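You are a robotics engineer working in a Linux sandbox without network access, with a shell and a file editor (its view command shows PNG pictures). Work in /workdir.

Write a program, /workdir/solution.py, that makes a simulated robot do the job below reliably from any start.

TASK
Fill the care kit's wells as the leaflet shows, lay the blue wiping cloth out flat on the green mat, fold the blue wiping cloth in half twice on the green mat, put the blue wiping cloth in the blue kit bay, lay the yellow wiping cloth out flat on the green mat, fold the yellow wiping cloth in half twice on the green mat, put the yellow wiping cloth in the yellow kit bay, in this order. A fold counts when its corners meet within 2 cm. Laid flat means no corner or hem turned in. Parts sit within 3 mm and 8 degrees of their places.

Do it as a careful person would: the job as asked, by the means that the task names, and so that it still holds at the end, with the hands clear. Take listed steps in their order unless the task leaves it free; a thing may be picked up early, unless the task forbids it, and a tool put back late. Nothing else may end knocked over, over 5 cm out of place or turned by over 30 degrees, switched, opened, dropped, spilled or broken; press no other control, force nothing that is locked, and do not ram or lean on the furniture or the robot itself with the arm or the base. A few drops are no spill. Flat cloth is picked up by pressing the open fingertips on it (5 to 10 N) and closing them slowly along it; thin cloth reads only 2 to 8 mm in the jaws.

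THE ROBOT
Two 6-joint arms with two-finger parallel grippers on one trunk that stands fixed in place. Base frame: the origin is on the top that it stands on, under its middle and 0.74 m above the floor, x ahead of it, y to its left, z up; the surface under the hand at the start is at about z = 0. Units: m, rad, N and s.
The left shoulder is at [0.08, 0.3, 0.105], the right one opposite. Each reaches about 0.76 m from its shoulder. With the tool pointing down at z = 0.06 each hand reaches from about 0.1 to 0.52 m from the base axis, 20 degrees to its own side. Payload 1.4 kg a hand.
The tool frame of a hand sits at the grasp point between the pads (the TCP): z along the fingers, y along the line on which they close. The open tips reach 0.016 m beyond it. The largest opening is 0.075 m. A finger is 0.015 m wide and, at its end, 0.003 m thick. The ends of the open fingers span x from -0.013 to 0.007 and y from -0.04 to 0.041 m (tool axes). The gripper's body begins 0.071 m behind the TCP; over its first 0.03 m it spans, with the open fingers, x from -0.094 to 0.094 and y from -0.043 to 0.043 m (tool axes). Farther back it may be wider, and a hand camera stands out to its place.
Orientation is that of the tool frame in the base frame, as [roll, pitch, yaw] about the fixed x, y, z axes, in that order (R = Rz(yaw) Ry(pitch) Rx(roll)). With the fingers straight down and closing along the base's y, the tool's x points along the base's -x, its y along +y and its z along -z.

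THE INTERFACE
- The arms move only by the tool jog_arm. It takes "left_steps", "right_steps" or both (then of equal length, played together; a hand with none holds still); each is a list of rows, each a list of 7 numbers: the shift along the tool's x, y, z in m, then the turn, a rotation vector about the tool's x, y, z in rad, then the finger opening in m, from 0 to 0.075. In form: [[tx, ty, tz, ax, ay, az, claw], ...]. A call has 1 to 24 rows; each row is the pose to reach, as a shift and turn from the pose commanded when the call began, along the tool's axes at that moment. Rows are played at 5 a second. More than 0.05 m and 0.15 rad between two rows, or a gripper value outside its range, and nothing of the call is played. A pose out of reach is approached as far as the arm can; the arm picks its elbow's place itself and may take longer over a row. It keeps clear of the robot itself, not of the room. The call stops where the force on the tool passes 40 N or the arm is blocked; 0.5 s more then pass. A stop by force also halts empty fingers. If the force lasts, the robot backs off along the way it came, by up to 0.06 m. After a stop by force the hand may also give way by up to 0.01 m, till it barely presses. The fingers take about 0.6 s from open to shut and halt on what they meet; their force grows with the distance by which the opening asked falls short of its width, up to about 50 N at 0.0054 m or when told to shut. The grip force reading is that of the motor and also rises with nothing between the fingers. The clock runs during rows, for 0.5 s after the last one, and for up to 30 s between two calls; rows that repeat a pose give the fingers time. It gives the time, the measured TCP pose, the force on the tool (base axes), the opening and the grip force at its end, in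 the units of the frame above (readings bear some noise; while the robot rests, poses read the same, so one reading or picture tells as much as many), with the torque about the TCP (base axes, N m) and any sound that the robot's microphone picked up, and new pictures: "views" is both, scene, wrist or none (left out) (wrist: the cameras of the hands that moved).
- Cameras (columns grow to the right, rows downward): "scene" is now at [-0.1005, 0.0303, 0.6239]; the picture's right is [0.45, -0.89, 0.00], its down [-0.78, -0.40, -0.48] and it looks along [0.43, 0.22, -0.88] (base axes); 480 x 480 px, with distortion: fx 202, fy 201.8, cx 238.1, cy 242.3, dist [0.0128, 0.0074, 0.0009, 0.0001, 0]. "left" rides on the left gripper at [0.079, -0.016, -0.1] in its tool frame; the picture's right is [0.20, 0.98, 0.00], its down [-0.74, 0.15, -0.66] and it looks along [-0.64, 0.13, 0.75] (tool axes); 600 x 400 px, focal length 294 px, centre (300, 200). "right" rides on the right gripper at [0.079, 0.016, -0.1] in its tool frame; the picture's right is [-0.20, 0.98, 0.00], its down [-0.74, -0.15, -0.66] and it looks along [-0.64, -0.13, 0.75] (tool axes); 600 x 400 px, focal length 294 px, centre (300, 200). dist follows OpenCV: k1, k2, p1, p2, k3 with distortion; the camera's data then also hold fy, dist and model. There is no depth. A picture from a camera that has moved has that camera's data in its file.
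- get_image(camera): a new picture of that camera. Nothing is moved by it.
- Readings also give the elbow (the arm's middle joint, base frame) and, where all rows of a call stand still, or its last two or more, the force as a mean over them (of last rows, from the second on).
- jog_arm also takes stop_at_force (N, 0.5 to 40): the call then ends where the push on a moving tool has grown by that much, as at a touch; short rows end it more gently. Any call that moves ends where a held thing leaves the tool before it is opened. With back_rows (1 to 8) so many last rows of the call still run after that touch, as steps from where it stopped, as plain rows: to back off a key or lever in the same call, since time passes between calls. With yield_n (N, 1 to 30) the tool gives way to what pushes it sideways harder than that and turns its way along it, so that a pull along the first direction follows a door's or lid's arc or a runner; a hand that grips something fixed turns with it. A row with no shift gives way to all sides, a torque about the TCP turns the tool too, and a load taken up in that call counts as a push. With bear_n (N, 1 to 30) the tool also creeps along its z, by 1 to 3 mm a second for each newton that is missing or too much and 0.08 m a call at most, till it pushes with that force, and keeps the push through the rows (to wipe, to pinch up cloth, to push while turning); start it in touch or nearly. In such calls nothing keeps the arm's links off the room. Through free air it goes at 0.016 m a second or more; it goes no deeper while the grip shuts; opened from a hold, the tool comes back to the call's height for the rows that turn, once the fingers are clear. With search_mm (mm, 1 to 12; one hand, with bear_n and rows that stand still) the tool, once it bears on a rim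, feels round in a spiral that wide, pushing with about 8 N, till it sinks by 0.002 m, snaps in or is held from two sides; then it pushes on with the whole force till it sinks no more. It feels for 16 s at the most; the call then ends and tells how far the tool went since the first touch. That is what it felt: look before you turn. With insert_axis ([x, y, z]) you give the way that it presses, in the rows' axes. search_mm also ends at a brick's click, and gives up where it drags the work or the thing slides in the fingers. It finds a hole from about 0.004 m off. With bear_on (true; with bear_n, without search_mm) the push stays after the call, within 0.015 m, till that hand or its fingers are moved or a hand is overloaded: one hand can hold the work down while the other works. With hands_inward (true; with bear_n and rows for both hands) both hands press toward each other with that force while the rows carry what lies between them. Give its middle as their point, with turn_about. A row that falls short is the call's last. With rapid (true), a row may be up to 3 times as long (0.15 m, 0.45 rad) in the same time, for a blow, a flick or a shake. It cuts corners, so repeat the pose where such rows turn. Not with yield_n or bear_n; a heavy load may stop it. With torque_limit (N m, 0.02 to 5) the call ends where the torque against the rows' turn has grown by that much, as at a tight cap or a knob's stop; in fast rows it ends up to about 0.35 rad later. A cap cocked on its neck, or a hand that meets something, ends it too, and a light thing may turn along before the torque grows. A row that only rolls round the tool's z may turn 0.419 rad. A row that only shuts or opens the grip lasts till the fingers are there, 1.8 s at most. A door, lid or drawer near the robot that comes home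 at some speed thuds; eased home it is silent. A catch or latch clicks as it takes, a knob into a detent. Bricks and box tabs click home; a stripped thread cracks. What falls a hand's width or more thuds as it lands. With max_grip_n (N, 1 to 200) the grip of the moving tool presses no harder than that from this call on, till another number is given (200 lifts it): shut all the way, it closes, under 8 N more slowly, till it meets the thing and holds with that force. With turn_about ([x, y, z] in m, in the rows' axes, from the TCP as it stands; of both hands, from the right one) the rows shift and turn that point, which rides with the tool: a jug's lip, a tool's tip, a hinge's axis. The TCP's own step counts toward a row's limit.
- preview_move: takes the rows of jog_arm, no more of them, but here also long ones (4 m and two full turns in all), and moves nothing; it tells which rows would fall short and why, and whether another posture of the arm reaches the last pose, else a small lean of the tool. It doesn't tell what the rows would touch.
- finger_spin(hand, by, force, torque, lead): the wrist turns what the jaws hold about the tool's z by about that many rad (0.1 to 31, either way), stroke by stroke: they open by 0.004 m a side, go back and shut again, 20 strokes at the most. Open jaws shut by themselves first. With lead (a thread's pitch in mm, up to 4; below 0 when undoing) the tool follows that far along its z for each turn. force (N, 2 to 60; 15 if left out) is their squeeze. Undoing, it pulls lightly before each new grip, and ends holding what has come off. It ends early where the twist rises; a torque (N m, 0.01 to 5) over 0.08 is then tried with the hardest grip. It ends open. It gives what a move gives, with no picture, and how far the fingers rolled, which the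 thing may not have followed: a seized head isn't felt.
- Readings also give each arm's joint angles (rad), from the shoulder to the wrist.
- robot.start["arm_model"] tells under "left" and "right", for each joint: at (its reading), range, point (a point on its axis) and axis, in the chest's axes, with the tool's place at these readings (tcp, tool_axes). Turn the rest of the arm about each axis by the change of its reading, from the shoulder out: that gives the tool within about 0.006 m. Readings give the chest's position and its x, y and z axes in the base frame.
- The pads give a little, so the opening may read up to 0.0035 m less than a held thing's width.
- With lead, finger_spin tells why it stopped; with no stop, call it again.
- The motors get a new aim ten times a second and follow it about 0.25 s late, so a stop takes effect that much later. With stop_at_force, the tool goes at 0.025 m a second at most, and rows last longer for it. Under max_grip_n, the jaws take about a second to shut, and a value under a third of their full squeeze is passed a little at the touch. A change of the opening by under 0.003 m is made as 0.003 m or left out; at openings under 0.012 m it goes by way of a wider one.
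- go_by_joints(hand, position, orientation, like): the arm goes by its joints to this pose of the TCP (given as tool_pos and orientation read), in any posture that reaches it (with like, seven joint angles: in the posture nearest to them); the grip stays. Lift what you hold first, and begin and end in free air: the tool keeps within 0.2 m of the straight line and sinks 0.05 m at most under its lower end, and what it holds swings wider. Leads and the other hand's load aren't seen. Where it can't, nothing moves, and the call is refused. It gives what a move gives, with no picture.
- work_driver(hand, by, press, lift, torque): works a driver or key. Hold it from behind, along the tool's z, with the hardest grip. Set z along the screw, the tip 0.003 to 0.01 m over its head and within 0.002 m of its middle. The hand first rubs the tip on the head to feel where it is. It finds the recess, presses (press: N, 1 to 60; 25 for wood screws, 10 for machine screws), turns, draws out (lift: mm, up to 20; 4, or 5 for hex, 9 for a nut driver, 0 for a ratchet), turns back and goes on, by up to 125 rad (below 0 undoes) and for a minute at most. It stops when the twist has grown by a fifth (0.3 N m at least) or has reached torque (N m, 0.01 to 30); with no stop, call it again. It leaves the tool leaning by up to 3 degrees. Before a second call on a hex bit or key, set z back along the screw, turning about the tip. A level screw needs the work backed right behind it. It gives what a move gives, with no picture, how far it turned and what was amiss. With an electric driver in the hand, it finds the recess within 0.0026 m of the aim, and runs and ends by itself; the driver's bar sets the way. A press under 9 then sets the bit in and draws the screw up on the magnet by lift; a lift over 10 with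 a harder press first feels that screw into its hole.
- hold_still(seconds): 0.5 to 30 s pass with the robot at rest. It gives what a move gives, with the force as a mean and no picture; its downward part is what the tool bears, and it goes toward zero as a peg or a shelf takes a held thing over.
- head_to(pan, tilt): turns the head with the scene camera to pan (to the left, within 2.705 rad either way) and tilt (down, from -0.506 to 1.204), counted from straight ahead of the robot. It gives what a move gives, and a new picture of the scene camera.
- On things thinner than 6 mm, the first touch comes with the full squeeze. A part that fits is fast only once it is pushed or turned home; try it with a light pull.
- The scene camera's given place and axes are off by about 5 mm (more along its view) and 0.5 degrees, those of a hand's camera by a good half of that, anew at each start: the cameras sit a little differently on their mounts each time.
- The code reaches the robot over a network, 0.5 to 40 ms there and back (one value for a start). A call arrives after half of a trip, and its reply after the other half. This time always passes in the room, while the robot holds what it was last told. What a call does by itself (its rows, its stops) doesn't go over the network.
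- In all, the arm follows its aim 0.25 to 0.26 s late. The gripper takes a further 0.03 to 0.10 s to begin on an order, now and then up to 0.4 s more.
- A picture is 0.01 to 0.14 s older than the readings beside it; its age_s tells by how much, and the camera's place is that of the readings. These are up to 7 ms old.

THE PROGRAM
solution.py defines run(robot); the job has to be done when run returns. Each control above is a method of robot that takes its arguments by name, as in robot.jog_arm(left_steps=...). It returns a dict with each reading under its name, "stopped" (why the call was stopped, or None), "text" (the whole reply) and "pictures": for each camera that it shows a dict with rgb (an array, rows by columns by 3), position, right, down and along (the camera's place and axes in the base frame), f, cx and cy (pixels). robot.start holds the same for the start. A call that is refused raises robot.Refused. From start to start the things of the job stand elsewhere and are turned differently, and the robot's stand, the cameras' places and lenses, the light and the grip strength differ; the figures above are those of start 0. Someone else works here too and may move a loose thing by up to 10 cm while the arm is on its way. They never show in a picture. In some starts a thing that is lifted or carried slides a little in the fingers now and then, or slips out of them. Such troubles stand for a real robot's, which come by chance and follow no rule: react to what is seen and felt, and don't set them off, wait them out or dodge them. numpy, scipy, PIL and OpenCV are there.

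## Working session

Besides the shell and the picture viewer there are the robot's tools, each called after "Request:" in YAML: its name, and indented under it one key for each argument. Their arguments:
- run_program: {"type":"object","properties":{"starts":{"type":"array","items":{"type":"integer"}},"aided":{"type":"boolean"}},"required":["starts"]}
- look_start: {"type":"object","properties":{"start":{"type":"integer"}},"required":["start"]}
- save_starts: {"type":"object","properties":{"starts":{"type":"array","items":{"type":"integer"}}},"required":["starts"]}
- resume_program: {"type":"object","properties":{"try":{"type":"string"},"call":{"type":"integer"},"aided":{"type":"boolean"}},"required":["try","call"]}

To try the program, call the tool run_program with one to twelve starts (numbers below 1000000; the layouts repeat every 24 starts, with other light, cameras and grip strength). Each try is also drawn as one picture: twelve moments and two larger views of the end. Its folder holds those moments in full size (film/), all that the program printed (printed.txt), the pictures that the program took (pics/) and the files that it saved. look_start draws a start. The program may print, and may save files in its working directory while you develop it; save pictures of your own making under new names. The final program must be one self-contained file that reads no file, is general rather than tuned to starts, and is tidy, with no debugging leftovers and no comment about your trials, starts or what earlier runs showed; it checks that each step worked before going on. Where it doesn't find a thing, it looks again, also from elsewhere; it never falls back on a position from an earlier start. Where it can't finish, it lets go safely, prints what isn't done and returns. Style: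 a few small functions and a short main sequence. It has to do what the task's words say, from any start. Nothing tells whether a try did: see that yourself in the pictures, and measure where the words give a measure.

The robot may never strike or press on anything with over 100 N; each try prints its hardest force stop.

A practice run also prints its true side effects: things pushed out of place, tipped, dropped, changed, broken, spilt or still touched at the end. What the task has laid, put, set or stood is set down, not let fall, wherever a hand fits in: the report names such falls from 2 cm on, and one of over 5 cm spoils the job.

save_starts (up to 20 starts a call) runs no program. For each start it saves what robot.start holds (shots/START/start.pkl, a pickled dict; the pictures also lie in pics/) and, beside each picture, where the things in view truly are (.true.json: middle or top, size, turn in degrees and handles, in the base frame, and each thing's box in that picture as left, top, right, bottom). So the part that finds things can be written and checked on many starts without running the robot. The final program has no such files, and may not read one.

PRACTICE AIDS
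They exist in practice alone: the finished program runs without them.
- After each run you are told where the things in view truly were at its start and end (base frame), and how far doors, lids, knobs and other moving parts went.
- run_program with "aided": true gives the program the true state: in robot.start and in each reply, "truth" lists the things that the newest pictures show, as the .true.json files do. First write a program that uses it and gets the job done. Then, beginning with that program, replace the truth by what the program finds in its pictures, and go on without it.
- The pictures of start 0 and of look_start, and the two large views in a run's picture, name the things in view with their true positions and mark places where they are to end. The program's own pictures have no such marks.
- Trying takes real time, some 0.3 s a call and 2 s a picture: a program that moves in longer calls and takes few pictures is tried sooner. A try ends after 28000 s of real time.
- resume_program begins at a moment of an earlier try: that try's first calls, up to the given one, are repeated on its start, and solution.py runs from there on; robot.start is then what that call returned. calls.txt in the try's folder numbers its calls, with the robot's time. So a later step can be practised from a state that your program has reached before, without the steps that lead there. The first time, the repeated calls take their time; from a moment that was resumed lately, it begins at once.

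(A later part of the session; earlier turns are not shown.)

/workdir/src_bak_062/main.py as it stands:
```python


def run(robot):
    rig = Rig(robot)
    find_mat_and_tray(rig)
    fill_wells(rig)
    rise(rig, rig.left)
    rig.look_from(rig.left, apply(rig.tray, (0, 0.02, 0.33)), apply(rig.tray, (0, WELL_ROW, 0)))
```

View /workdir/tmp/a.png

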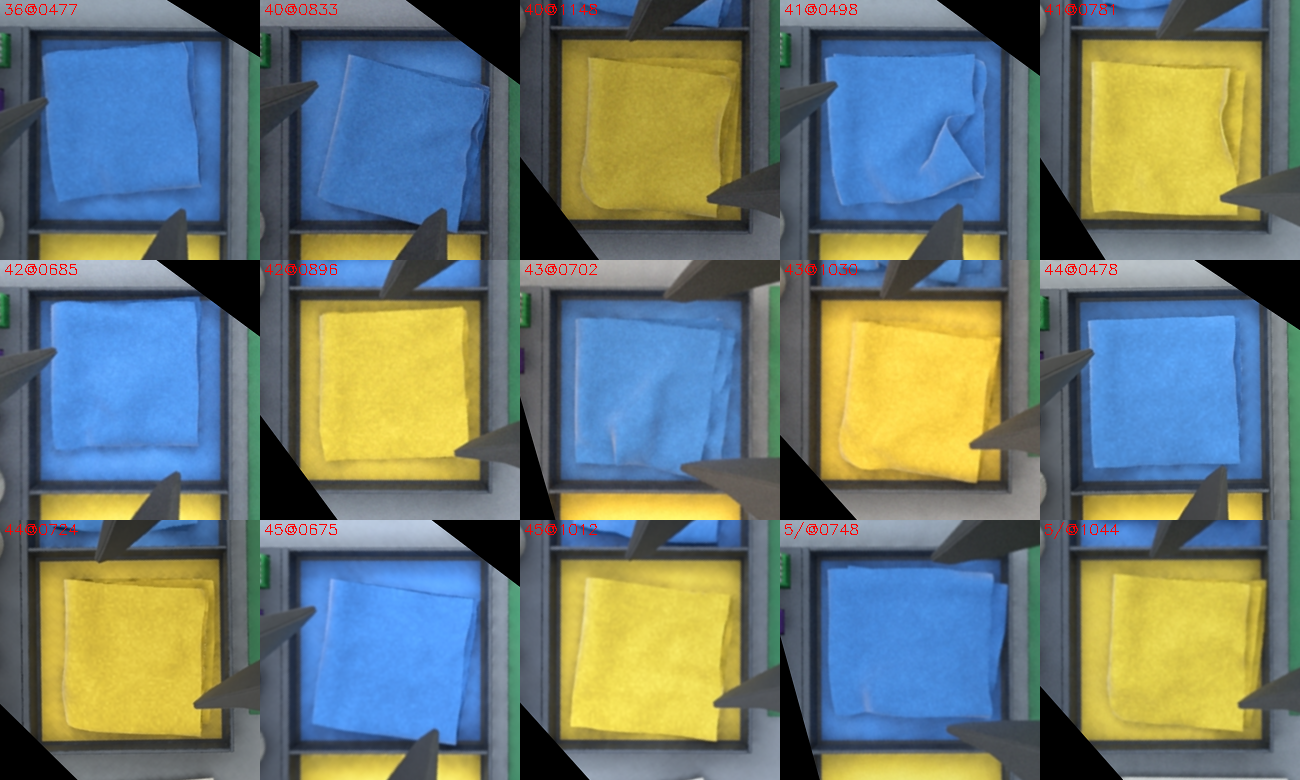

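```bash
cd /workdir && wc -l src/*.py && ls dev
```

```text
  586 src/cloth.py
  569 src/core.py
   21 src/main.py
  414 src/parts.py
 1590 total
arms.py
body1.py
body2.py
body3.py
body4.py
build.sh
cal0.py
cal1.py
cal2.py
crops.py
dry.py
e1.py
e2.py
e3.py
e4.py
fall1.py
firsts.py
folds.py
kin0.py
lay0.py
lay1.py
limit
log.py
log_cloth.py
log_main.py
log_parts.py
m_body.py
m_c1.py
m_c10.py
m_c11.py
m_c12.py
m_c13.py
m_c2.py
m_c3.py
m_c4.py
m_c5.py
m_c6.py
m_c7.py
m_c8.py
m_c9.py
m_d1.py
m_d2.py
m_dry.py
m_dry2.py
m_dry3.py
m_f1.py
m_g1.py
m_g2.py
m_g3.py
m_g4.py
m_g5.py
m_g6.py
m_g7.py
m_stiff.py
mont.py
moves.py
new.sh
off.py
outl.py
pics.py
plays.py
pv.py
quiet.py
see.sh
spreads.py
tex.py
tex2.py
tips.py
tops.sh
viz.py
x_batch.py
```

```bash
cd /workdir && cat src/core.py src/main.py
```

```text
"""Fills the care kit's wells, then spreads, folds and stows the two wiping cloths."""
import contextlib
import itertools
from collections import namedtuple

import cv2
import numpy as np
from scipy import ndimage
from scipy.interpolate import CubicHermiteSpline
from scipy.spatial import KDTree
from scipy.spatial.transform import Rotation

UP = np.array([0.0, 0.0, 1.0])
OPEN = 0.075
TIP = np.array([-0.003, 0.0, 0.016])
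MAT_HALF, MAT_TOP = 0.185, 0.002
HEAD_POLE = np.array([-0.02, 0.0, 0.0])

# The tray's frame lies midway between its bays: x towards the blue bay, y towards the wells.
TRAY_BOX, TRAY_TOP, TRAY_FLOOR = (-0.196, 0.196, -0.0985, 0.1825), 0.024, 0.0045
BAY_HALF, PAD_HALF, WELL_ROW, WELL_PLAY = 0.095, 0.091, 0.142, 0.0008
HIDDEN, SHADE, BLACK, WHITE, RED, ORANGE, YELLOW, GREEN, DEEP_GREEN, BLUE, PURPLE = range(11)
BAY_X = {BLUE: 0.097, YELLOW: -0.097}

# The parts in the leaflet's order. A band is (foot, top, half length, half width, colour).
Part = namedtuple("Part", "name well_x round grip_z bands")
PARTS = (
    Part("cleaner bottle", -0.1627, True, 0.058, ((0, .033, .021, .021, BLUE), (.033, .074, .021, .021, WHITE),
                                                  (.074, .082, .021, .021, BLUE), (.094, .110, .011, .011, WHITE))),
    Part("defoamer bottle", -0.1038, True, 0.040, ((0, .023, .016, .016, ORANGE), (.023, .054, .016, .016, WHITE),
                                                   (.054, .061, .016, .016, ORANGE), (.070, .085, .010, .010, BLACK))),
    Part("test strip tube", -0.0528, True, 0.050, ((0, .029, .013, .013, YELLOW), (.029, .056, .013, .013, WHITE),
                                                   (.056, .062, .013, .013, YELLOW), (.062, .074, .014, .014, WHITE))),
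    Part("grease pot", 0.0063, True, 0.022, ((0, .033, .023, .023, WHITE), (.033, .044, .024, .024, RED))),
    Part("drain stopper", 0.0712, True, 0.022, ((0, .027, .018, .018, BLACK), (.027, .040, .0203, .0203, BLACK))),
    Part("fuse case", 0.1242, False, 0.024, ((0, .036, .022, .011, PURPLE), (.036, .046, .023, .012, PURPLE))),
    Part("hand brush", 0.1722, False, 0.019, ((0, .028, .028, .015, DEEP_GREEN), (.028, .044, .025, .012, WHITE))),
)


class Trouble(Exception):
    """A step did not come out as it should."""


# ---------------------------------------------------------------- geometry

def frame(shift=(0, 0, 0), turn=(0, 0, 0)):
    """Homogeneous transforms from shifts and rotation vectors; both may be stacks."""
    shift, turn = np.broadcast_arrays(np.asarray(shift, float), np.asarray(turn, float))
    out = np.zeros(shift.shape[:-1] + (4, 4))
    out[..., :3, :3] = Rotation.from_rotvec(turn.reshape(-1, 3).copy()).as_matrix().reshape(turn.shape + (3,))
    out[..., :3, 3], out[..., 3, 3] = shift, 1
    return out


def level(x, y, yaw=0.0, z=0.0):
    return frame((x, y, z), (0, 0, yaw))


def apply(pose, points):
    return np.asarray(points) @ np.swapaxes(pose[..., :3, :3], -1, -2) + (
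        pose[..., :3, 3] if np.ndim(points) == 1 else pose[..., None, :3, 3])


def turn_of(pose):
    return Rotation.from_matrix(pose[..., :3, :3]).as_rotvec()


def raised(pose, by):
    return frame(UP * by) @ pose


def heading(vector):
    return np.arctan2(vector[..., 1], vector[..., 0])


def ahead(yaw):
    return np.stack([np.cos(yaw), np.sin(yaw), np.zeros_like(yaw)], -1)


def wrap(angle, period=2 * np.pi):
    return (angle + period / 2) % period - period / 2


def norm(vector):
    return np.linalg.norm(vector, axis=-1)


def unit(vector):
    return vector / (norm(vector)[..., None] + 1e-12)


def hand_pose(tip, yaw, tilt=0.0, cant=0.0):
    """The tool with its fingertips at `tip` and its camera facing `yaw`. The fingers point that way by `tilt`,
    and to the right of it by `cant`."""
    yaw, tilt, cant = (np.asarray(angle, float)[..., None] for angle in (yaw, tilt, cant))
    return frame(tip, yaw * UP) @ frame(turn=cant * [-1, 0, 0]) @ frame(turn=(np.pi - tilt) * [0, 1, 0]) @ frame(-TIP)


def tip_of(pose):
    return apply(pose, TIP)


def between(first, last, count=8):
    """`count` poses on the straight way from `first` (left out) to `last`."""
    share = np.arange(1, count + 1)[:, None] / count
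    step = np.linalg.inv(first) @ last
    return first @ frame(share * step[:3, 3], share * turn_of(step))


# ---------------------------------------------------------------- arms

class Arm:
    """One arm's kinematics, as read and as corrected by the errors that the pictures reveal."""
    JOINTS = [0, 1, 3, 4, 5, 6]
    STIFFNESS = np.array([80, 80, 80, 10, 10, 10])
    STRAIGHT_ELBOW = 0.24
    # Joint zeros, sag, backlash, the base's place and the camera's mount.
    ERROR_SPREAD = np.r_[.008, .012, .015, .03, .03, .03, [.015] * 3, [.05] * 3, [.002] * 6,
                         [.003] * 3, .006, .015, .004, [.003] * 3, [.005] * 3]

    def __init__(self, side, start, errors):
        self.side, self.errors = side, errors
        model, chest = start["arm_model"][side], np.array(start["chest position"])
        self.at, self.limits, self.axes = (np.array(model[key])[self.JOINTS] for key in ("at", "range", "axis"))
        self.points = np.array(model["point"])[self.JOINTS] + chest
        self.tool = frame(model["tcp"] + chest, Rotation.from_matrix(np.transpose(model["tool_axes"])).as_rotvec())
        self.base = self.points[0] * [1, 1, 0]
        self.straighten()
        self.read(start)
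        self.mount = np.linalg.inv(self.chain(self.q)[-1] @ self.tool) @ camera_pose(start["pictures"][side])
        self.command, self.goal, self.grip = self.q, self.q, OPEN

    def straighten(self):
        """Restates the model with the arm pointing ahead and the wrist in its plane, as `inverse` needs it."""
        straight = np.r_[0, self.at[1:4], self.limits[4].mean(), 0]
        links = self.chain(straight)
        self.points = np.array([apply(link, point) for link, point in zip(links, self.points)])
        self.axes = np.array([link[:3, :3] @ axis for link, axis in zip(links, self.axes)])
        self.at, self.tool = straight, links[-1] @ self.tool
        self.wrist = self.points[5] + self.axes[5] * ((self.points[4] - self.points[5]) @ self.axes[5])

    def read(self, reply):
        self.q = np.array(reply[self.side + "_joint angles"])[self.JOINTS]
        self.width = reply[self.side + "_gripper_width"]

    def chain(self, q):
        turns = frame(self.points, (q - self.at)[..., None] * self.axes) @ frame(-self.points)
        return list(itertools.accumulate(np.moveaxis(turns, -3, 0), np.matmul))

    def inverse(self, pose):
        """Joint angles for poses as read; NaN where the arm is too short."""
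        wrist = apply(pose @ np.linalg.inv(self.tool), self.wrist) - self.base
        swing = heading(wrist)
        rest = (np.linalg.inv(frame(turn=swing[..., None] * UP) @ self.tool) @ pose)[..., :3, :3]
        pitch = np.arctan2(rest[..., 0, 2], rest[..., 2, 2])
        yaw, roll = np.arcsin(-rest[..., 1, 2].clip(-1, 1)), np.arctan2(rest[..., 1, 0], rest[..., 1, 1])
        knots = (np.vstack([self.points[1:4], self.wrist]) - self.base) @ [1, 0, 1j]
        upper, fore, hand = np.diff(knots)
        span = norm(wrist[..., :2]) + 1j * wrist[..., 2] - hand * np.exp(-1j * pitch) - knots[0]
        with np.errstate(invalid="ignore"):
            bend = np.arccos((abs(upper) ** 2 + abs(span) ** 2 - abs(fore) ** 2) / (2 * abs(upper) * abs(span)))
            elbow = abs(upper) * np.exp(1j * (np.angle(span) + bend))
            first, second = np.angle(upper / elbow), np.angle(fore / (span - elbow))
        signs = np.sign([self.axes[0, 2], 1, 1, 1, self.axes[4] @ self.tool[:3, 0], self.axes[5] @ self.tool[:3, 2]])
        return self.at + signs * np.stack([swing, first, second - first, pitch - second, yaw, roll], -1)

    def levers(self, q, spot, force):
        """The joints' torques that make this spot of the hand push with that force."""
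        links = self.chain(q)
        return np.stack([np.cross(link[..., :3, :3] @ axis, apply(links[-1], spot) - apply(link, point)) @ force
                         for link, point, axis in zip(links, self.points, self.axes)], -1)

    def windup(self, force):
        """How far the soft joints have to be sent beyond their goal for the fingertips to push with this force."""
        return self.levers(self.goal, apply(self.tool, TIP), force) / self.STIFFNESS

    def true_pose(self, q, errors=None, lag=0.0):
        zero, sag, backlash, base, _ = np.split(self.errors if errors is None else errors, 5, -1)
        levers = self.levers(q, self.wrist + 0.06 * self.tool[:3, 2], -UP)
        bent = self.chain(q + zero + sag * levers + backlash * np.tanh(lag / 0.002))[-1] @ self.tool
        return frame(self.base + base[..., :3], base[..., 3:]) @ frame(-self.base) @ bent

    def camera(self, errors):
        mount = frame(errors[..., 24:27], errors[..., 27:30])
        return self.true_pose(self.q, errors, self.command - self.q) @ self.mount @ mount

    @property
    def pose(self):
        """Where the tool truly is."""
        return self.true_pose(self.q, lag=self.command - self.q)

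    @property
    def aim(self):
        """Where the tool was last sent."""
        return self.true_pose(self.goal)

    def solve(self, pose):
        """Joint angles that truly bring the tool to these poses."""
        q = self.inverse(pose)
        for _ in range(3):
            near = np.where(np.isnan(q), self.at, q)
            q = self.inverse(self.chain(near)[-1] @ self.tool @ np.linalg.inv(self.true_pose(near)) @ pose)
        return q

    def leeway(self, pose):
        """How far the hand stays from the arm's own base and from the head's pole at these poses."""
        spots = apply(pose, [self.mount[:3, 3], 0 * UP, *itertools.product((-0.09, 0.005), (-0.05, 0.05), [-0.07])])
        from_base = (spots - self.base - UP * spots[..., 2:].clip(max=0.1)) * [1, 0.8, 1]
        return np.minimum(norm(from_base), norm((spots - HEAD_POLE)[..., :2])).min(-1) - 0.094

    def room(self, pose):
        """How far (about rad) the arm stays from its limits at these poses; below zero where they are out of reach."""
        q = self.solve(pose)
        ends = (np.minimum(q - self.limits[:, 0], self.limits[:, 1] - q) - [0, 0, .2, 0, .2, 0]).min(-1)
        return np.nan_to_num(np.min([ends, (q[..., 2] - self.STRAIGHT_ELBOW) / 5, 10 * self.leeway(pose)], 0), nan=-9.0)

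    def unwound(self, pose, room):
        """These poses, turned about the fingers as far as the wrist's roll needs."""
        for _ in range(2):
            roll = self.inverse(pose)[..., 5]
            pose = pose @ frame(TIP, (roll.clip(*self.limits[5] + [room, -room]) - roll)[..., None]
                                * (self.axes[5] @ self.tool[:3, :3])) @ frame(-TIP)
        return pose

    def leaned(self, pose, room=0.04):
        """These poses, with the fingers leaning in or out about their tips as far as the joints need."""
        tip = tip_of(pose)
        leans = np.multiply.outer(np.radians(sorted(range(-40, 100), key=abs)), unit(np.cross(tip - self.base, UP)))
        poses = self.unwound(frame(tip, leans) @ frame(-tip) @ pose, room + 0.07)
        rooms = self.room(poses).clip(max=room)
        if (beyond := rooms.max(0) < -0.1).any():
            raise Trouble(f"the {self.side} hand does not reach {tip[beyond][0].round(2)}")
        return np.take_along_axis(poses, (rooms - 0.03 * norm(leans)).argmax(0)[None, ..., None, None], 0)[0]

    def rows(self, path, grips):
        steps = np.linalg.inv(self.chain(self.command)[-1] @ self.tool) @ self.chain(path)[-1] @ self.tool
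        return np.c_[steps[:, :3, 3], turn_of(steps), np.clip(grips, 0, OPEN)].tolist()


# ---------------------------------------------------------------- pictures

def camera_pose(picture):
    axes = np.transpose([picture["right"], picture["down"], picture["along"]])
    return frame(picture["position"], Rotation.from_matrix(axes).as_rotvec())


def colour_labels(rgb):
    hue, saturation, value = cv2.split(cv2.cvtColor(rgb / np.float32(255), cv2.COLOR_RGB2HSV))
    by_hue = np.array([RED, ORANGE, YELLOW, GREEN, BLUE, PURPLE, RED], np.uint8)
    labels = by_hue[np.digitize(hue, [9, 33, 75, 180, 238, 310])]
    plain = (saturation < np.where(labels == BLUE, 0.42, 0.3)) | (saturation * value < np.where(labels == BLUE, .13, .08))
    labels[plain] = np.where(value[plain] < 0.43, BLACK, WHITE)
    if (labels == GREEN).sum() > 2000:
        labels[(labels == GREEN) & (saturation > np.percentile(saturation[labels == GREEN], 30) + 0.15)] = DEEP_GREEN
    return labels


def finger_corners(width, side):
    """The corners of one finger in the tool's frame."""
    ends = (((-0.008, 0.002), 0.003, 0.016), ((-0.075, 0.010), 0.026, -0.062), ((-0.09, 0.008), 0.022, -0.085))
    return np.array([(x, side * (width / 2 + y), z) for xs, thick, z in ends for x in xs for y in (0, thick)])


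class View:
    """A picture with its colours labelled and its camera's true pose."""

    def __init__(self, picture, arm=None):
        self.focal = np.array([picture["f"], picture.get("fy", picture["f"])])
        self.centre = np.array([picture["cx"], picture["cy"]]) - 0.5
        self.pose, rgb = camera_pose(picture), np.ascontiguousarray(picture["rgb"])
        if "dist" in picture:
            matrix = np.vstack([np.c_[np.diag(self.focal), self.centre], [0, 0, 1]])
            rgb = cv2.undistort(rgb, matrix, np.array(picture["dist"], float))
        self.rgb = cv2.GaussianBlur(rgb.astype(np.float32), (0, 0), 0.7)
        self.labels = colour_labels(self.rgb)
        if arm:
            self.hide_hand(self.pose @ np.linalg.inv(arm.mount @ frame(arm.errors[24:27], arm.errors[27:])), arm.width)

    def hide_hand(self, tool, width):
        near = np.zeros(self.labels.shape, np.uint8)
        near[int(0.8 * len(near)):] = 1
        for side in (-1, 1):
            outline = self.project(apply(tool, finger_corners(width, side)))
            cv2.fillConvexPoly(near, cv2.convexHull(outline.astype(np.int32)), 1)
        dark = (self.labels == BLACK) & (cv2.dilate(near, np.ones((21, 21))) > 0)
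        self.labels[dark | (cv2.erode(near, np.ones((13, 13))) > 0)] = HIDDEN

    @property
    def eye(self):
        return self.pose[:3, 3]

    def project(self, points, pose=None):
        local = apply(np.linalg.inv(self.pose if pose is None else pose), points)
        return (local[..., :2] / np.maximum(local[..., 2:], 1e-4) * self.focal + self.centre).clip(-9999, 9999)

    def ground(self, pixels, height):
        """Where the rays through these pixels meet the level `height`."""
        flat = (np.asarray(pixels, float) - self.centre) / self.focal
        rays = np.concatenate([flat, np.ones_like(flat[..., :1])], -1) @ self.pose[:3, :3].T
        return self.eye + rays * (height - self.eye[2]) / np.minimum(rays[..., 2:], -1e-3)

    def label_at(self, pixels):
        column, row = np.moveaxis(np.rint(pixels).astype(int), -1, 0)
        rows, columns = self.labels.shape
< truncated lines 306-317 >
..., None] + normals[:, None] * offsets[:, None]).astype(np.float32)
        rgb, labels = cv2.remap(self.rgb, track, None, cv2.INTER_LINEAR), self.label_at(track)
        change, inner, outer, own = rgb[:, 7:-5] - rgb[:, 5:-7], labels[:, :-12], labels[:, 12:], colours[:, None]
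        strength = np.where(own == SHADE, change.mean(2), np.abs(change) @ [0.3, 0.5, 0.2])
        beside = np.where(own == GREEN, outer < YELLOW, (outer != own) | (own == DEEP_GREEN))
        fits = np.where(own == SHADE, np.maximum(inner, outer) <= WHITE, (inner == own) & beside)
        fits &= (np.minimum(inner, outer) != HIDDEN) & (strength >= ndimage.maximum_filter1d(strength, 3).clip(4))
        best = np.where(fits, strength, 0)[:, 1:-1].argmax(1) + 1
        every = np.arange(len(points))
        before, peak, after = (strength[every, best + k] for k in (-1, 0, 1))
        offset = offsets[best + 6] + 0.25 * (before - after) / np.minimum(before - 2 * peak + after, -1e-6)
        found = fits[every, best]
        return found, (pixels + normals * offset[:, None])[found], normals[found]


def robust_step(slopes, misses, stiffness, drift, reach):
    """A change of parameters that removes the pixel misses, held back by a prior and deaf to outliers."""
    step = np.zeros(len(drift))
    for scale in reach * np.array([1, 0.5, 0.25, 0.15, 0.15]):
        weights = 1 / (1 + ((misses + slopes @ step) / scale) ** 2) ** 2 / max(1, reach / 4) ** 2
        certainty = stiffness + slopes.T @ (slopes * weights[:, None])
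        step = -np.linalg.solve(certainty, slopes.T @ (weights * misses) + stiffness @ drift)
    return step, certainty


def box_outline(left, right, near, far, count):
    """Points on a rectangle's sides, clear of its corners, and their outward directions."""
    outward = np.repeat(ahead(np.arange(4) * np.pi / 2).round(), count, 0)
    square = outward + np.cross(UP, outward) * np.tile(np.linspace(-0.85, 0.85, count), 4)[:, None]
    return square * [(right - left) / 2, (far - near) / 2, 0] + [(left + right) / 2, (near + far) / 2, 0], outward


def mat_edges(eye):
    points, outward = box_outline(-MAT_HALF, MAT_HALF, -MAT_HALF, MAT_HALF, 40)
    points[:, 2] = np.where(((eye - points) * outward).sum(1) < 0, MAT_TOP, 0)
    return points, outward, np.full(len(points), GREEN)


def tray_edges(eye):
    points, outward = box_outline(*TRAY_BOX, 30)
    points[:, 2] = np.where(((eye - points) * outward).sum(1) < 0, TRAY_TOP, 0)
    edges = [(points, outward, SHADE)]
    for colour, x in BAY_X.items():
        points, outward = box_outline(x - PAD_HALF, x + PAD_HALF, -PAD_HALF, PAD_HALF, 16)
        seen = ((eye - points) * outward).sum(1) < 0.1 * eye[2]
        edges.append((points[seen] + UP * TRAY_FLOOR, outward[seen], colour))
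    for part in PARTS:
        along, across = np.add(part.bands[0][2:4], WELL_PLAY)
        ring = ahead(np.arange(20) * np.pi / 10)
        points, outward = (ring * along, ring) if part.round else box_outline(-across, across, -along, along, 5)
        edges.append((points + [part.well_x, WELL_ROW, TRAY_TOP], outward, SHADE))
    points, outward, colours = zip(*edges)
    return np.vstack(points), np.vstack(outward), np.repeat(colours, [len(group) for group in points])


# ---------------------------------------------------------------- the robot at its table

class Rig:
    """Moves the arms and takes pictures. Each picture of the mat or the tray refines one joint estimate of
    their places and of the arms' and cameras' errors."""
    LEFT, RIGHT, SCENE, MAT, TRAY, SHOT = (slice(a, b) for a, b in itertools.pairwise((0, 30, 60, 66, 69, 72, 78)))
    SPREAD = np.r_[Arm.ERROR_SPREAD, Arm.ERROR_SPREAD, .006, .006, .012, [.01] * 3, [.02, .02, .06] * 2,
                   [.0007] * 3, [.003] * 3]

    def __init__(self, robot):
        self.robot = robot
        self.state, self.doubt = np.zeros(len(self.SPREAD)), np.diag(self.SPREAD ** 2)
        self.left = Arm("left", robot.start, self.state[self.LEFT])
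        self.right = Arm("right", robot.start, self.state[self.RIGHT])
        self.arms = (self.left, self.right)

    @property
    def mat(self):
        return level(*self.state[self.MAT])

    @property
    def tray(self):
        return level(*self.state[self.TRAY])

    def snap(self, arm=None):
        name = arm.side if arm else "scene"
        return View(self.robot.get_image(camera=name)["pictures"][name], arm)

    def look(self, arm=None):
        return self.register(self.snap(arm), arm)

    def register(self, view, arm):
        """Fits the edges of the mat and the tray to the view, and gives it back with its true pose."""
        given = view.pose

        def camera(state):
            scene, shot = state[..., self.SCENE], state[..., self.SHOT]
            pose = (arm.camera(state[..., self.LEFT if arm is self.left else self.RIGHT]) if arm
                    else given @ frame(scene[..., :3], scene[..., 3:]))
            return pose @ frame(shot[..., :3], shot[..., 3:])

        self.state[self.SHOT] = self.doubt[self.SHOT] = self.doubt[:, self.SHOT] = 0
        self.doubt[self.SHOT, self.SHOT] = np.diag(self.SPREAD[self.SHOT] ** 2)
        prior, stiffness = self.state.copy(), np.linalg.inv(self.doubt)
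        for reach in (32, 16, 8, 4, 3, 2.5):
            states = self.state + 1e-6 * np.eye(len(prior) + 1, len(prior), -1)
            cameras = camera(states)
            view.pose = cameras[0]
            misses = np.hstack([self.edge_misses(view, cameras, states[:, part], model, reach)
                                for part, model in ((self.MAT, mat_edges), (self.TRAY, tray_edges))])
            slopes = (misses[1:] - misses[0]).T / 1e-6
            expected = np.sqrt(((slopes @ self.doubt) * slopes).sum(1))
            likely = np.abs(misses[0] - slopes @ (self.state - prior)) < 3.5 * expected + 1
            step, certainty = robust_step(slopes[likely], misses[0, likely], stiffness, self.state - prior, reach)
            self.state += step
        self.doubt, view.pose = np.linalg.inv(certainty), camera(self.state)
        return view

    @staticmethod
    def edge_misses(view, cameras, places, model, reach):
        places = frame(places * [1, 1, 0], places * UP)
        local, outward, colours = model(apply(np.linalg.inv(places[0]), view.eye))
        if reach > 8:
            local, outward, colours = (values[colours != SHADE] for values in (local, outward, colours))
        outward = outward @ places[0, :3, :3].T
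        found, pixels, normals = view.edges(apply(places[0], local), np.cross(UP, outward), outward, colours, reach)
        return ((view.project(apply(places, local[found]), cameras) - pixels) * normals).sum(-1)

    def jog(self, **arguments):
        try:
            reply = self.robot.jog_arm(**arguments)
        except self.robot.Refused as refusal:
            raise Trouble(f"the robot refused a move: {refusal}") from refusal
        for arm in self.arms:
            arm.read(reply)
        return reply

    def rebase(self, arm):
        """Makes the measured pose the commanded one, after a move that the robot has cut short."""
        pose = arm.chain(arm.q)[-1] @ arm.tool
        with contextlib.suppress(self.robot.Refused):
            self.robot.go_by_joints(hand=arm.side, position=pose[:3, 3].tolist(),
                                    orientation=Rotation.from_matrix(pose[:3, :3]).as_euler("xyz").tolist())

    def play(self, paths, grips=None, trimmed=False, **options):
        """Plays joint paths, one for each arm that moves. `trimmed` keeps the correction that `settle` found."""
        count = len(next(iter(paths.values())))
        grips = {arm: np.broadcast_to((grips or {}).get(arm, arm.grip), count) for arm in paths}
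        trims = {arm: (arm.command - arm.goal) * trimmed for arm in paths}
        paths = {arm: np.clip(path, *(arm.limits + [0.005, -0.005]).T) for arm, path in paths.items()}
        for chunk in np.array_split(np.arange(count), -(-count // 24)):
            rows = {arm.side + "_steps": arm.rows(path[chunk] + trims[arm], grips[arm][chunk])
                    for arm, path in paths.items()}
            reply = self.jog(**rows, **options)
            short = "out of reach" in reply["text"]
            stopped = reply["stopped"] or short and "the robot cut a move short"
            for arm, path in paths.items():
                if short:
                    self.rebase(arm)
                arm.goal, arm.grip = arm.q if stopped else path[chunk[-1]], grips[arm][chunk[-1]]
                arm.command = arm.q if stopped else arm.goal + trims[arm]
            if stopped:
                raise Trouble(stopped)

    def follow(self, paths, speed=0.15, grips=None, rest=0, **options):
        """Plays finely spaced joint paths at this speed of the faster hand, then rests for so many rows."""
        if any(np.isnan(path).any() for path in paths.values()):
            raise Trouble("a move leads out of reach")
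        tools = np.array([arm.chain(path)[-1] @ arm.tool for arm, path in paths.items()])
        steps = np.linalg.inv(tools[:, :-1]) @ tools[:, 1:]
        turns = norm(turn_of(steps.reshape(-1, 4, 4))).reshape(len(paths), -1)
        clock = np.r_[0, np.cumsum(np.maximum(norm(steps[..., :3, 3]) * 5 / speed, turns / 0.13).max(0) + 1e-9)]
        ticks = np.r_[np.linspace(0, clock[-1], int(clock[-1]) + 2)[1:], [clock[-1]] * rest]
        self.play({arm: np.transpose([np.interp(ticks, clock, angles) for angles in path.T])
                   for arm, path in paths.items()}, grips, **options)

    def move(self, ways, room=None, **options):
        """Takes the hands in straight lines through their poses. With `room`, they lean wherever the reach needs it."""
        poses = {arm: np.concatenate([*map(between, [arm.aim, *way], way)]) for arm, way in ways.items()}
        self.follow({arm: np.vstack([arm.goal, arm.solve(way if room is None else arm.leaned(way, room))])
                     for arm, way in poses.items()}, **options)

    def swing(self, poses, grips=None):
        """Takes each arm to its pose by turning the joints evenly; for free air."""
        self.follow({arm: np.linspace(arm.command, arm.solve(pose), 30) for arm, pose in poses.items()}, 0.23, grips, 1)

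    def set_grip(self, arm, widths, **options):
        self.play({arm: np.tile(arm.goal, (len(widths), 1))}, {arm: widths}, trimmed=True, **options)

    def press(self, arms, force):
        """Has the fingertips push with this force from where they are, until the next move that is not `trimmed`."""
        goals = {arm: arm.goal for arm in arms}
        self.play({arm: arm.goal + [arm.windup(force * UP / 2), arm.windup(force)] for arm in arms})
        for arm, goal in goals.items():
            arm.goal = goal

    def settle(self, arm, pose):
        """Works the joints' friction and the load's sag off, until the fingertips are at the pose."""
        goal = arm.solve(pose)
        for _ in range(4):
            if norm(apply(arm.pose, TIP) - apply(pose, TIP)) < 0.0012:
                break
            self.play({arm: (arm.command + 0.7 * np.clip(goal - arm.q, -0.03, 0.03))[None]})
        arm.goal = goal

    def viewpoint(self, arm, eye, target):
        """A pose that shows `target` in the free part of the hand's picture, from `eye` or a little lower."""
        for drop in np.arange(0, 0.15, 0.02):
            place = np.asarray(eye) - UP * drop
            sight = unit(np.asarray(target) - place)
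            facing = Rotation.align_vectors([sight], [[0, -0.22, 1]])[0].as_rotvec()
            rolls = np.linspace(0, 2 * np.pi, 72, endpoint=False)[:, None] * sight
            poses = frame(place, rolls) @ frame(turn=facing) @ np.linalg.inv(arm.mount)
            poses = poses[arm.room(poses) > 0.04]
            if len(poses):
                return poses[np.abs(arm.solve(poses) - arm.goal).max(1).argmin()]
        raise Trouble(f"the {arm.side} camera cannot look at {np.round(target, 2)}")

    def look_from(self, arm, eye, target):
        self.swing({arm: self.viewpoint(arm, eye, target)}, {arm: OPEN})
        return self.look(arm)


def patches(view, colour, height):
    """The patches of one colour on the table, seen at that height, as (area, points), the largest first."""
    step = 0.004
    grid = np.stack(np.meshgrid(np.arange(0, 0.65, step), np.arange(-0.5, 0.95, step), [height]), -1)[:, :, 0]
    marks, count = ndimage.label(ndimage.binary_opening(view.label_at(view.project(grid)) == colour))
    found = [grid[marks == mark] for mark in range(1, count + 1)]
    return sorted(((len(points) * step ** 2, points) for points in found), key=lambda patch: -patch[0])


def find_square(view, colour, side, fill):
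    """The middle and the turn of a square patch of that colour and size, or None."""
    for area, points in patches(view, colour, MAT_TOP):
        middle, sides, angle = cv2.minAreaRect(points[:, :2].astype(np.float32))
        if np.abs(np.divide(sides, side) - 1).max() < 0.17 and area > fill * np.prod(sides):
            return np.r_[middle, wrap(np.radians(angle), np.pi / 2)]
    return None


def find_mat_and_tray(rig):
    """Finds both in the scene camera's picture, with the left arm turned out of its way."""
    rig.robot.head_to(pan=0.35, tilt=1.0)
    rig.move({arm: [arm.leaned(raised(arm.aim, 0.1))] for arm in rig.arms})
    squares = {}
    for swing in (-0.7, 0.9, -0.95, 0.5):
        rig.swing({rig.left: hand_pose(rig.left.base + 0.48 * ahead(swing) + 0.2 * UP, swing, 0.65)})
        view = rig.snap()
        for colour, side, fill in ((GREEN, 2 * MAT_HALF, 0.6), (BLUE, 2 * PAD_HALF, 0.7), (YELLOW, 2 * PAD_HALF, 0.7)):
            square = find_square(view, colour, side, fill)
            if square is not None:
                squares[colour] = square
        if len(squares) == 3 and abs(norm((squares[BLUE] - squares[YELLOW])[:2]) - 2 * BAY_X[BLUE]) < 0.03:
            rig.state[rig.MAT] = squares[GREEN]
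            rig.state[rig.TRAY] = *(squares[BLUE] + squares[YELLOW])[:2] / 2, heading(squares[BLUE] - squares[YELLOW])
            return rig.register(view, None)
    raise Trouble("the mat and the tray were not found")


# ---------------------------------------------------------------- the job

def run(robot):
    rig = Rig(robot)
    steps = [(f"putting the {part.name} in its well", fill_well, part) for part in PARTS]
    steps += [(f"laying out, folding and stowing the {name} cloth", stow_cloth, colour)
              for name, colour in (("blue", BLUE), ("yellow", YELLOW))]
    try:
        find_mat_and_tray(rig)
        while steps:
            _, step, thing = steps[0]
            step(rig, thing)
            del steps[0]
    except Trouble as trouble:
        print(f"Stopped at {steps[0][0]}: {trouble}.")
        print("Not done:", "; ".join(name for name, _, _ in steps))
        set_down(rig)
    with contextlib.suppress(Trouble):
        rig.swing({arm: rest_pose(arm) for arm in rig.arms})
```

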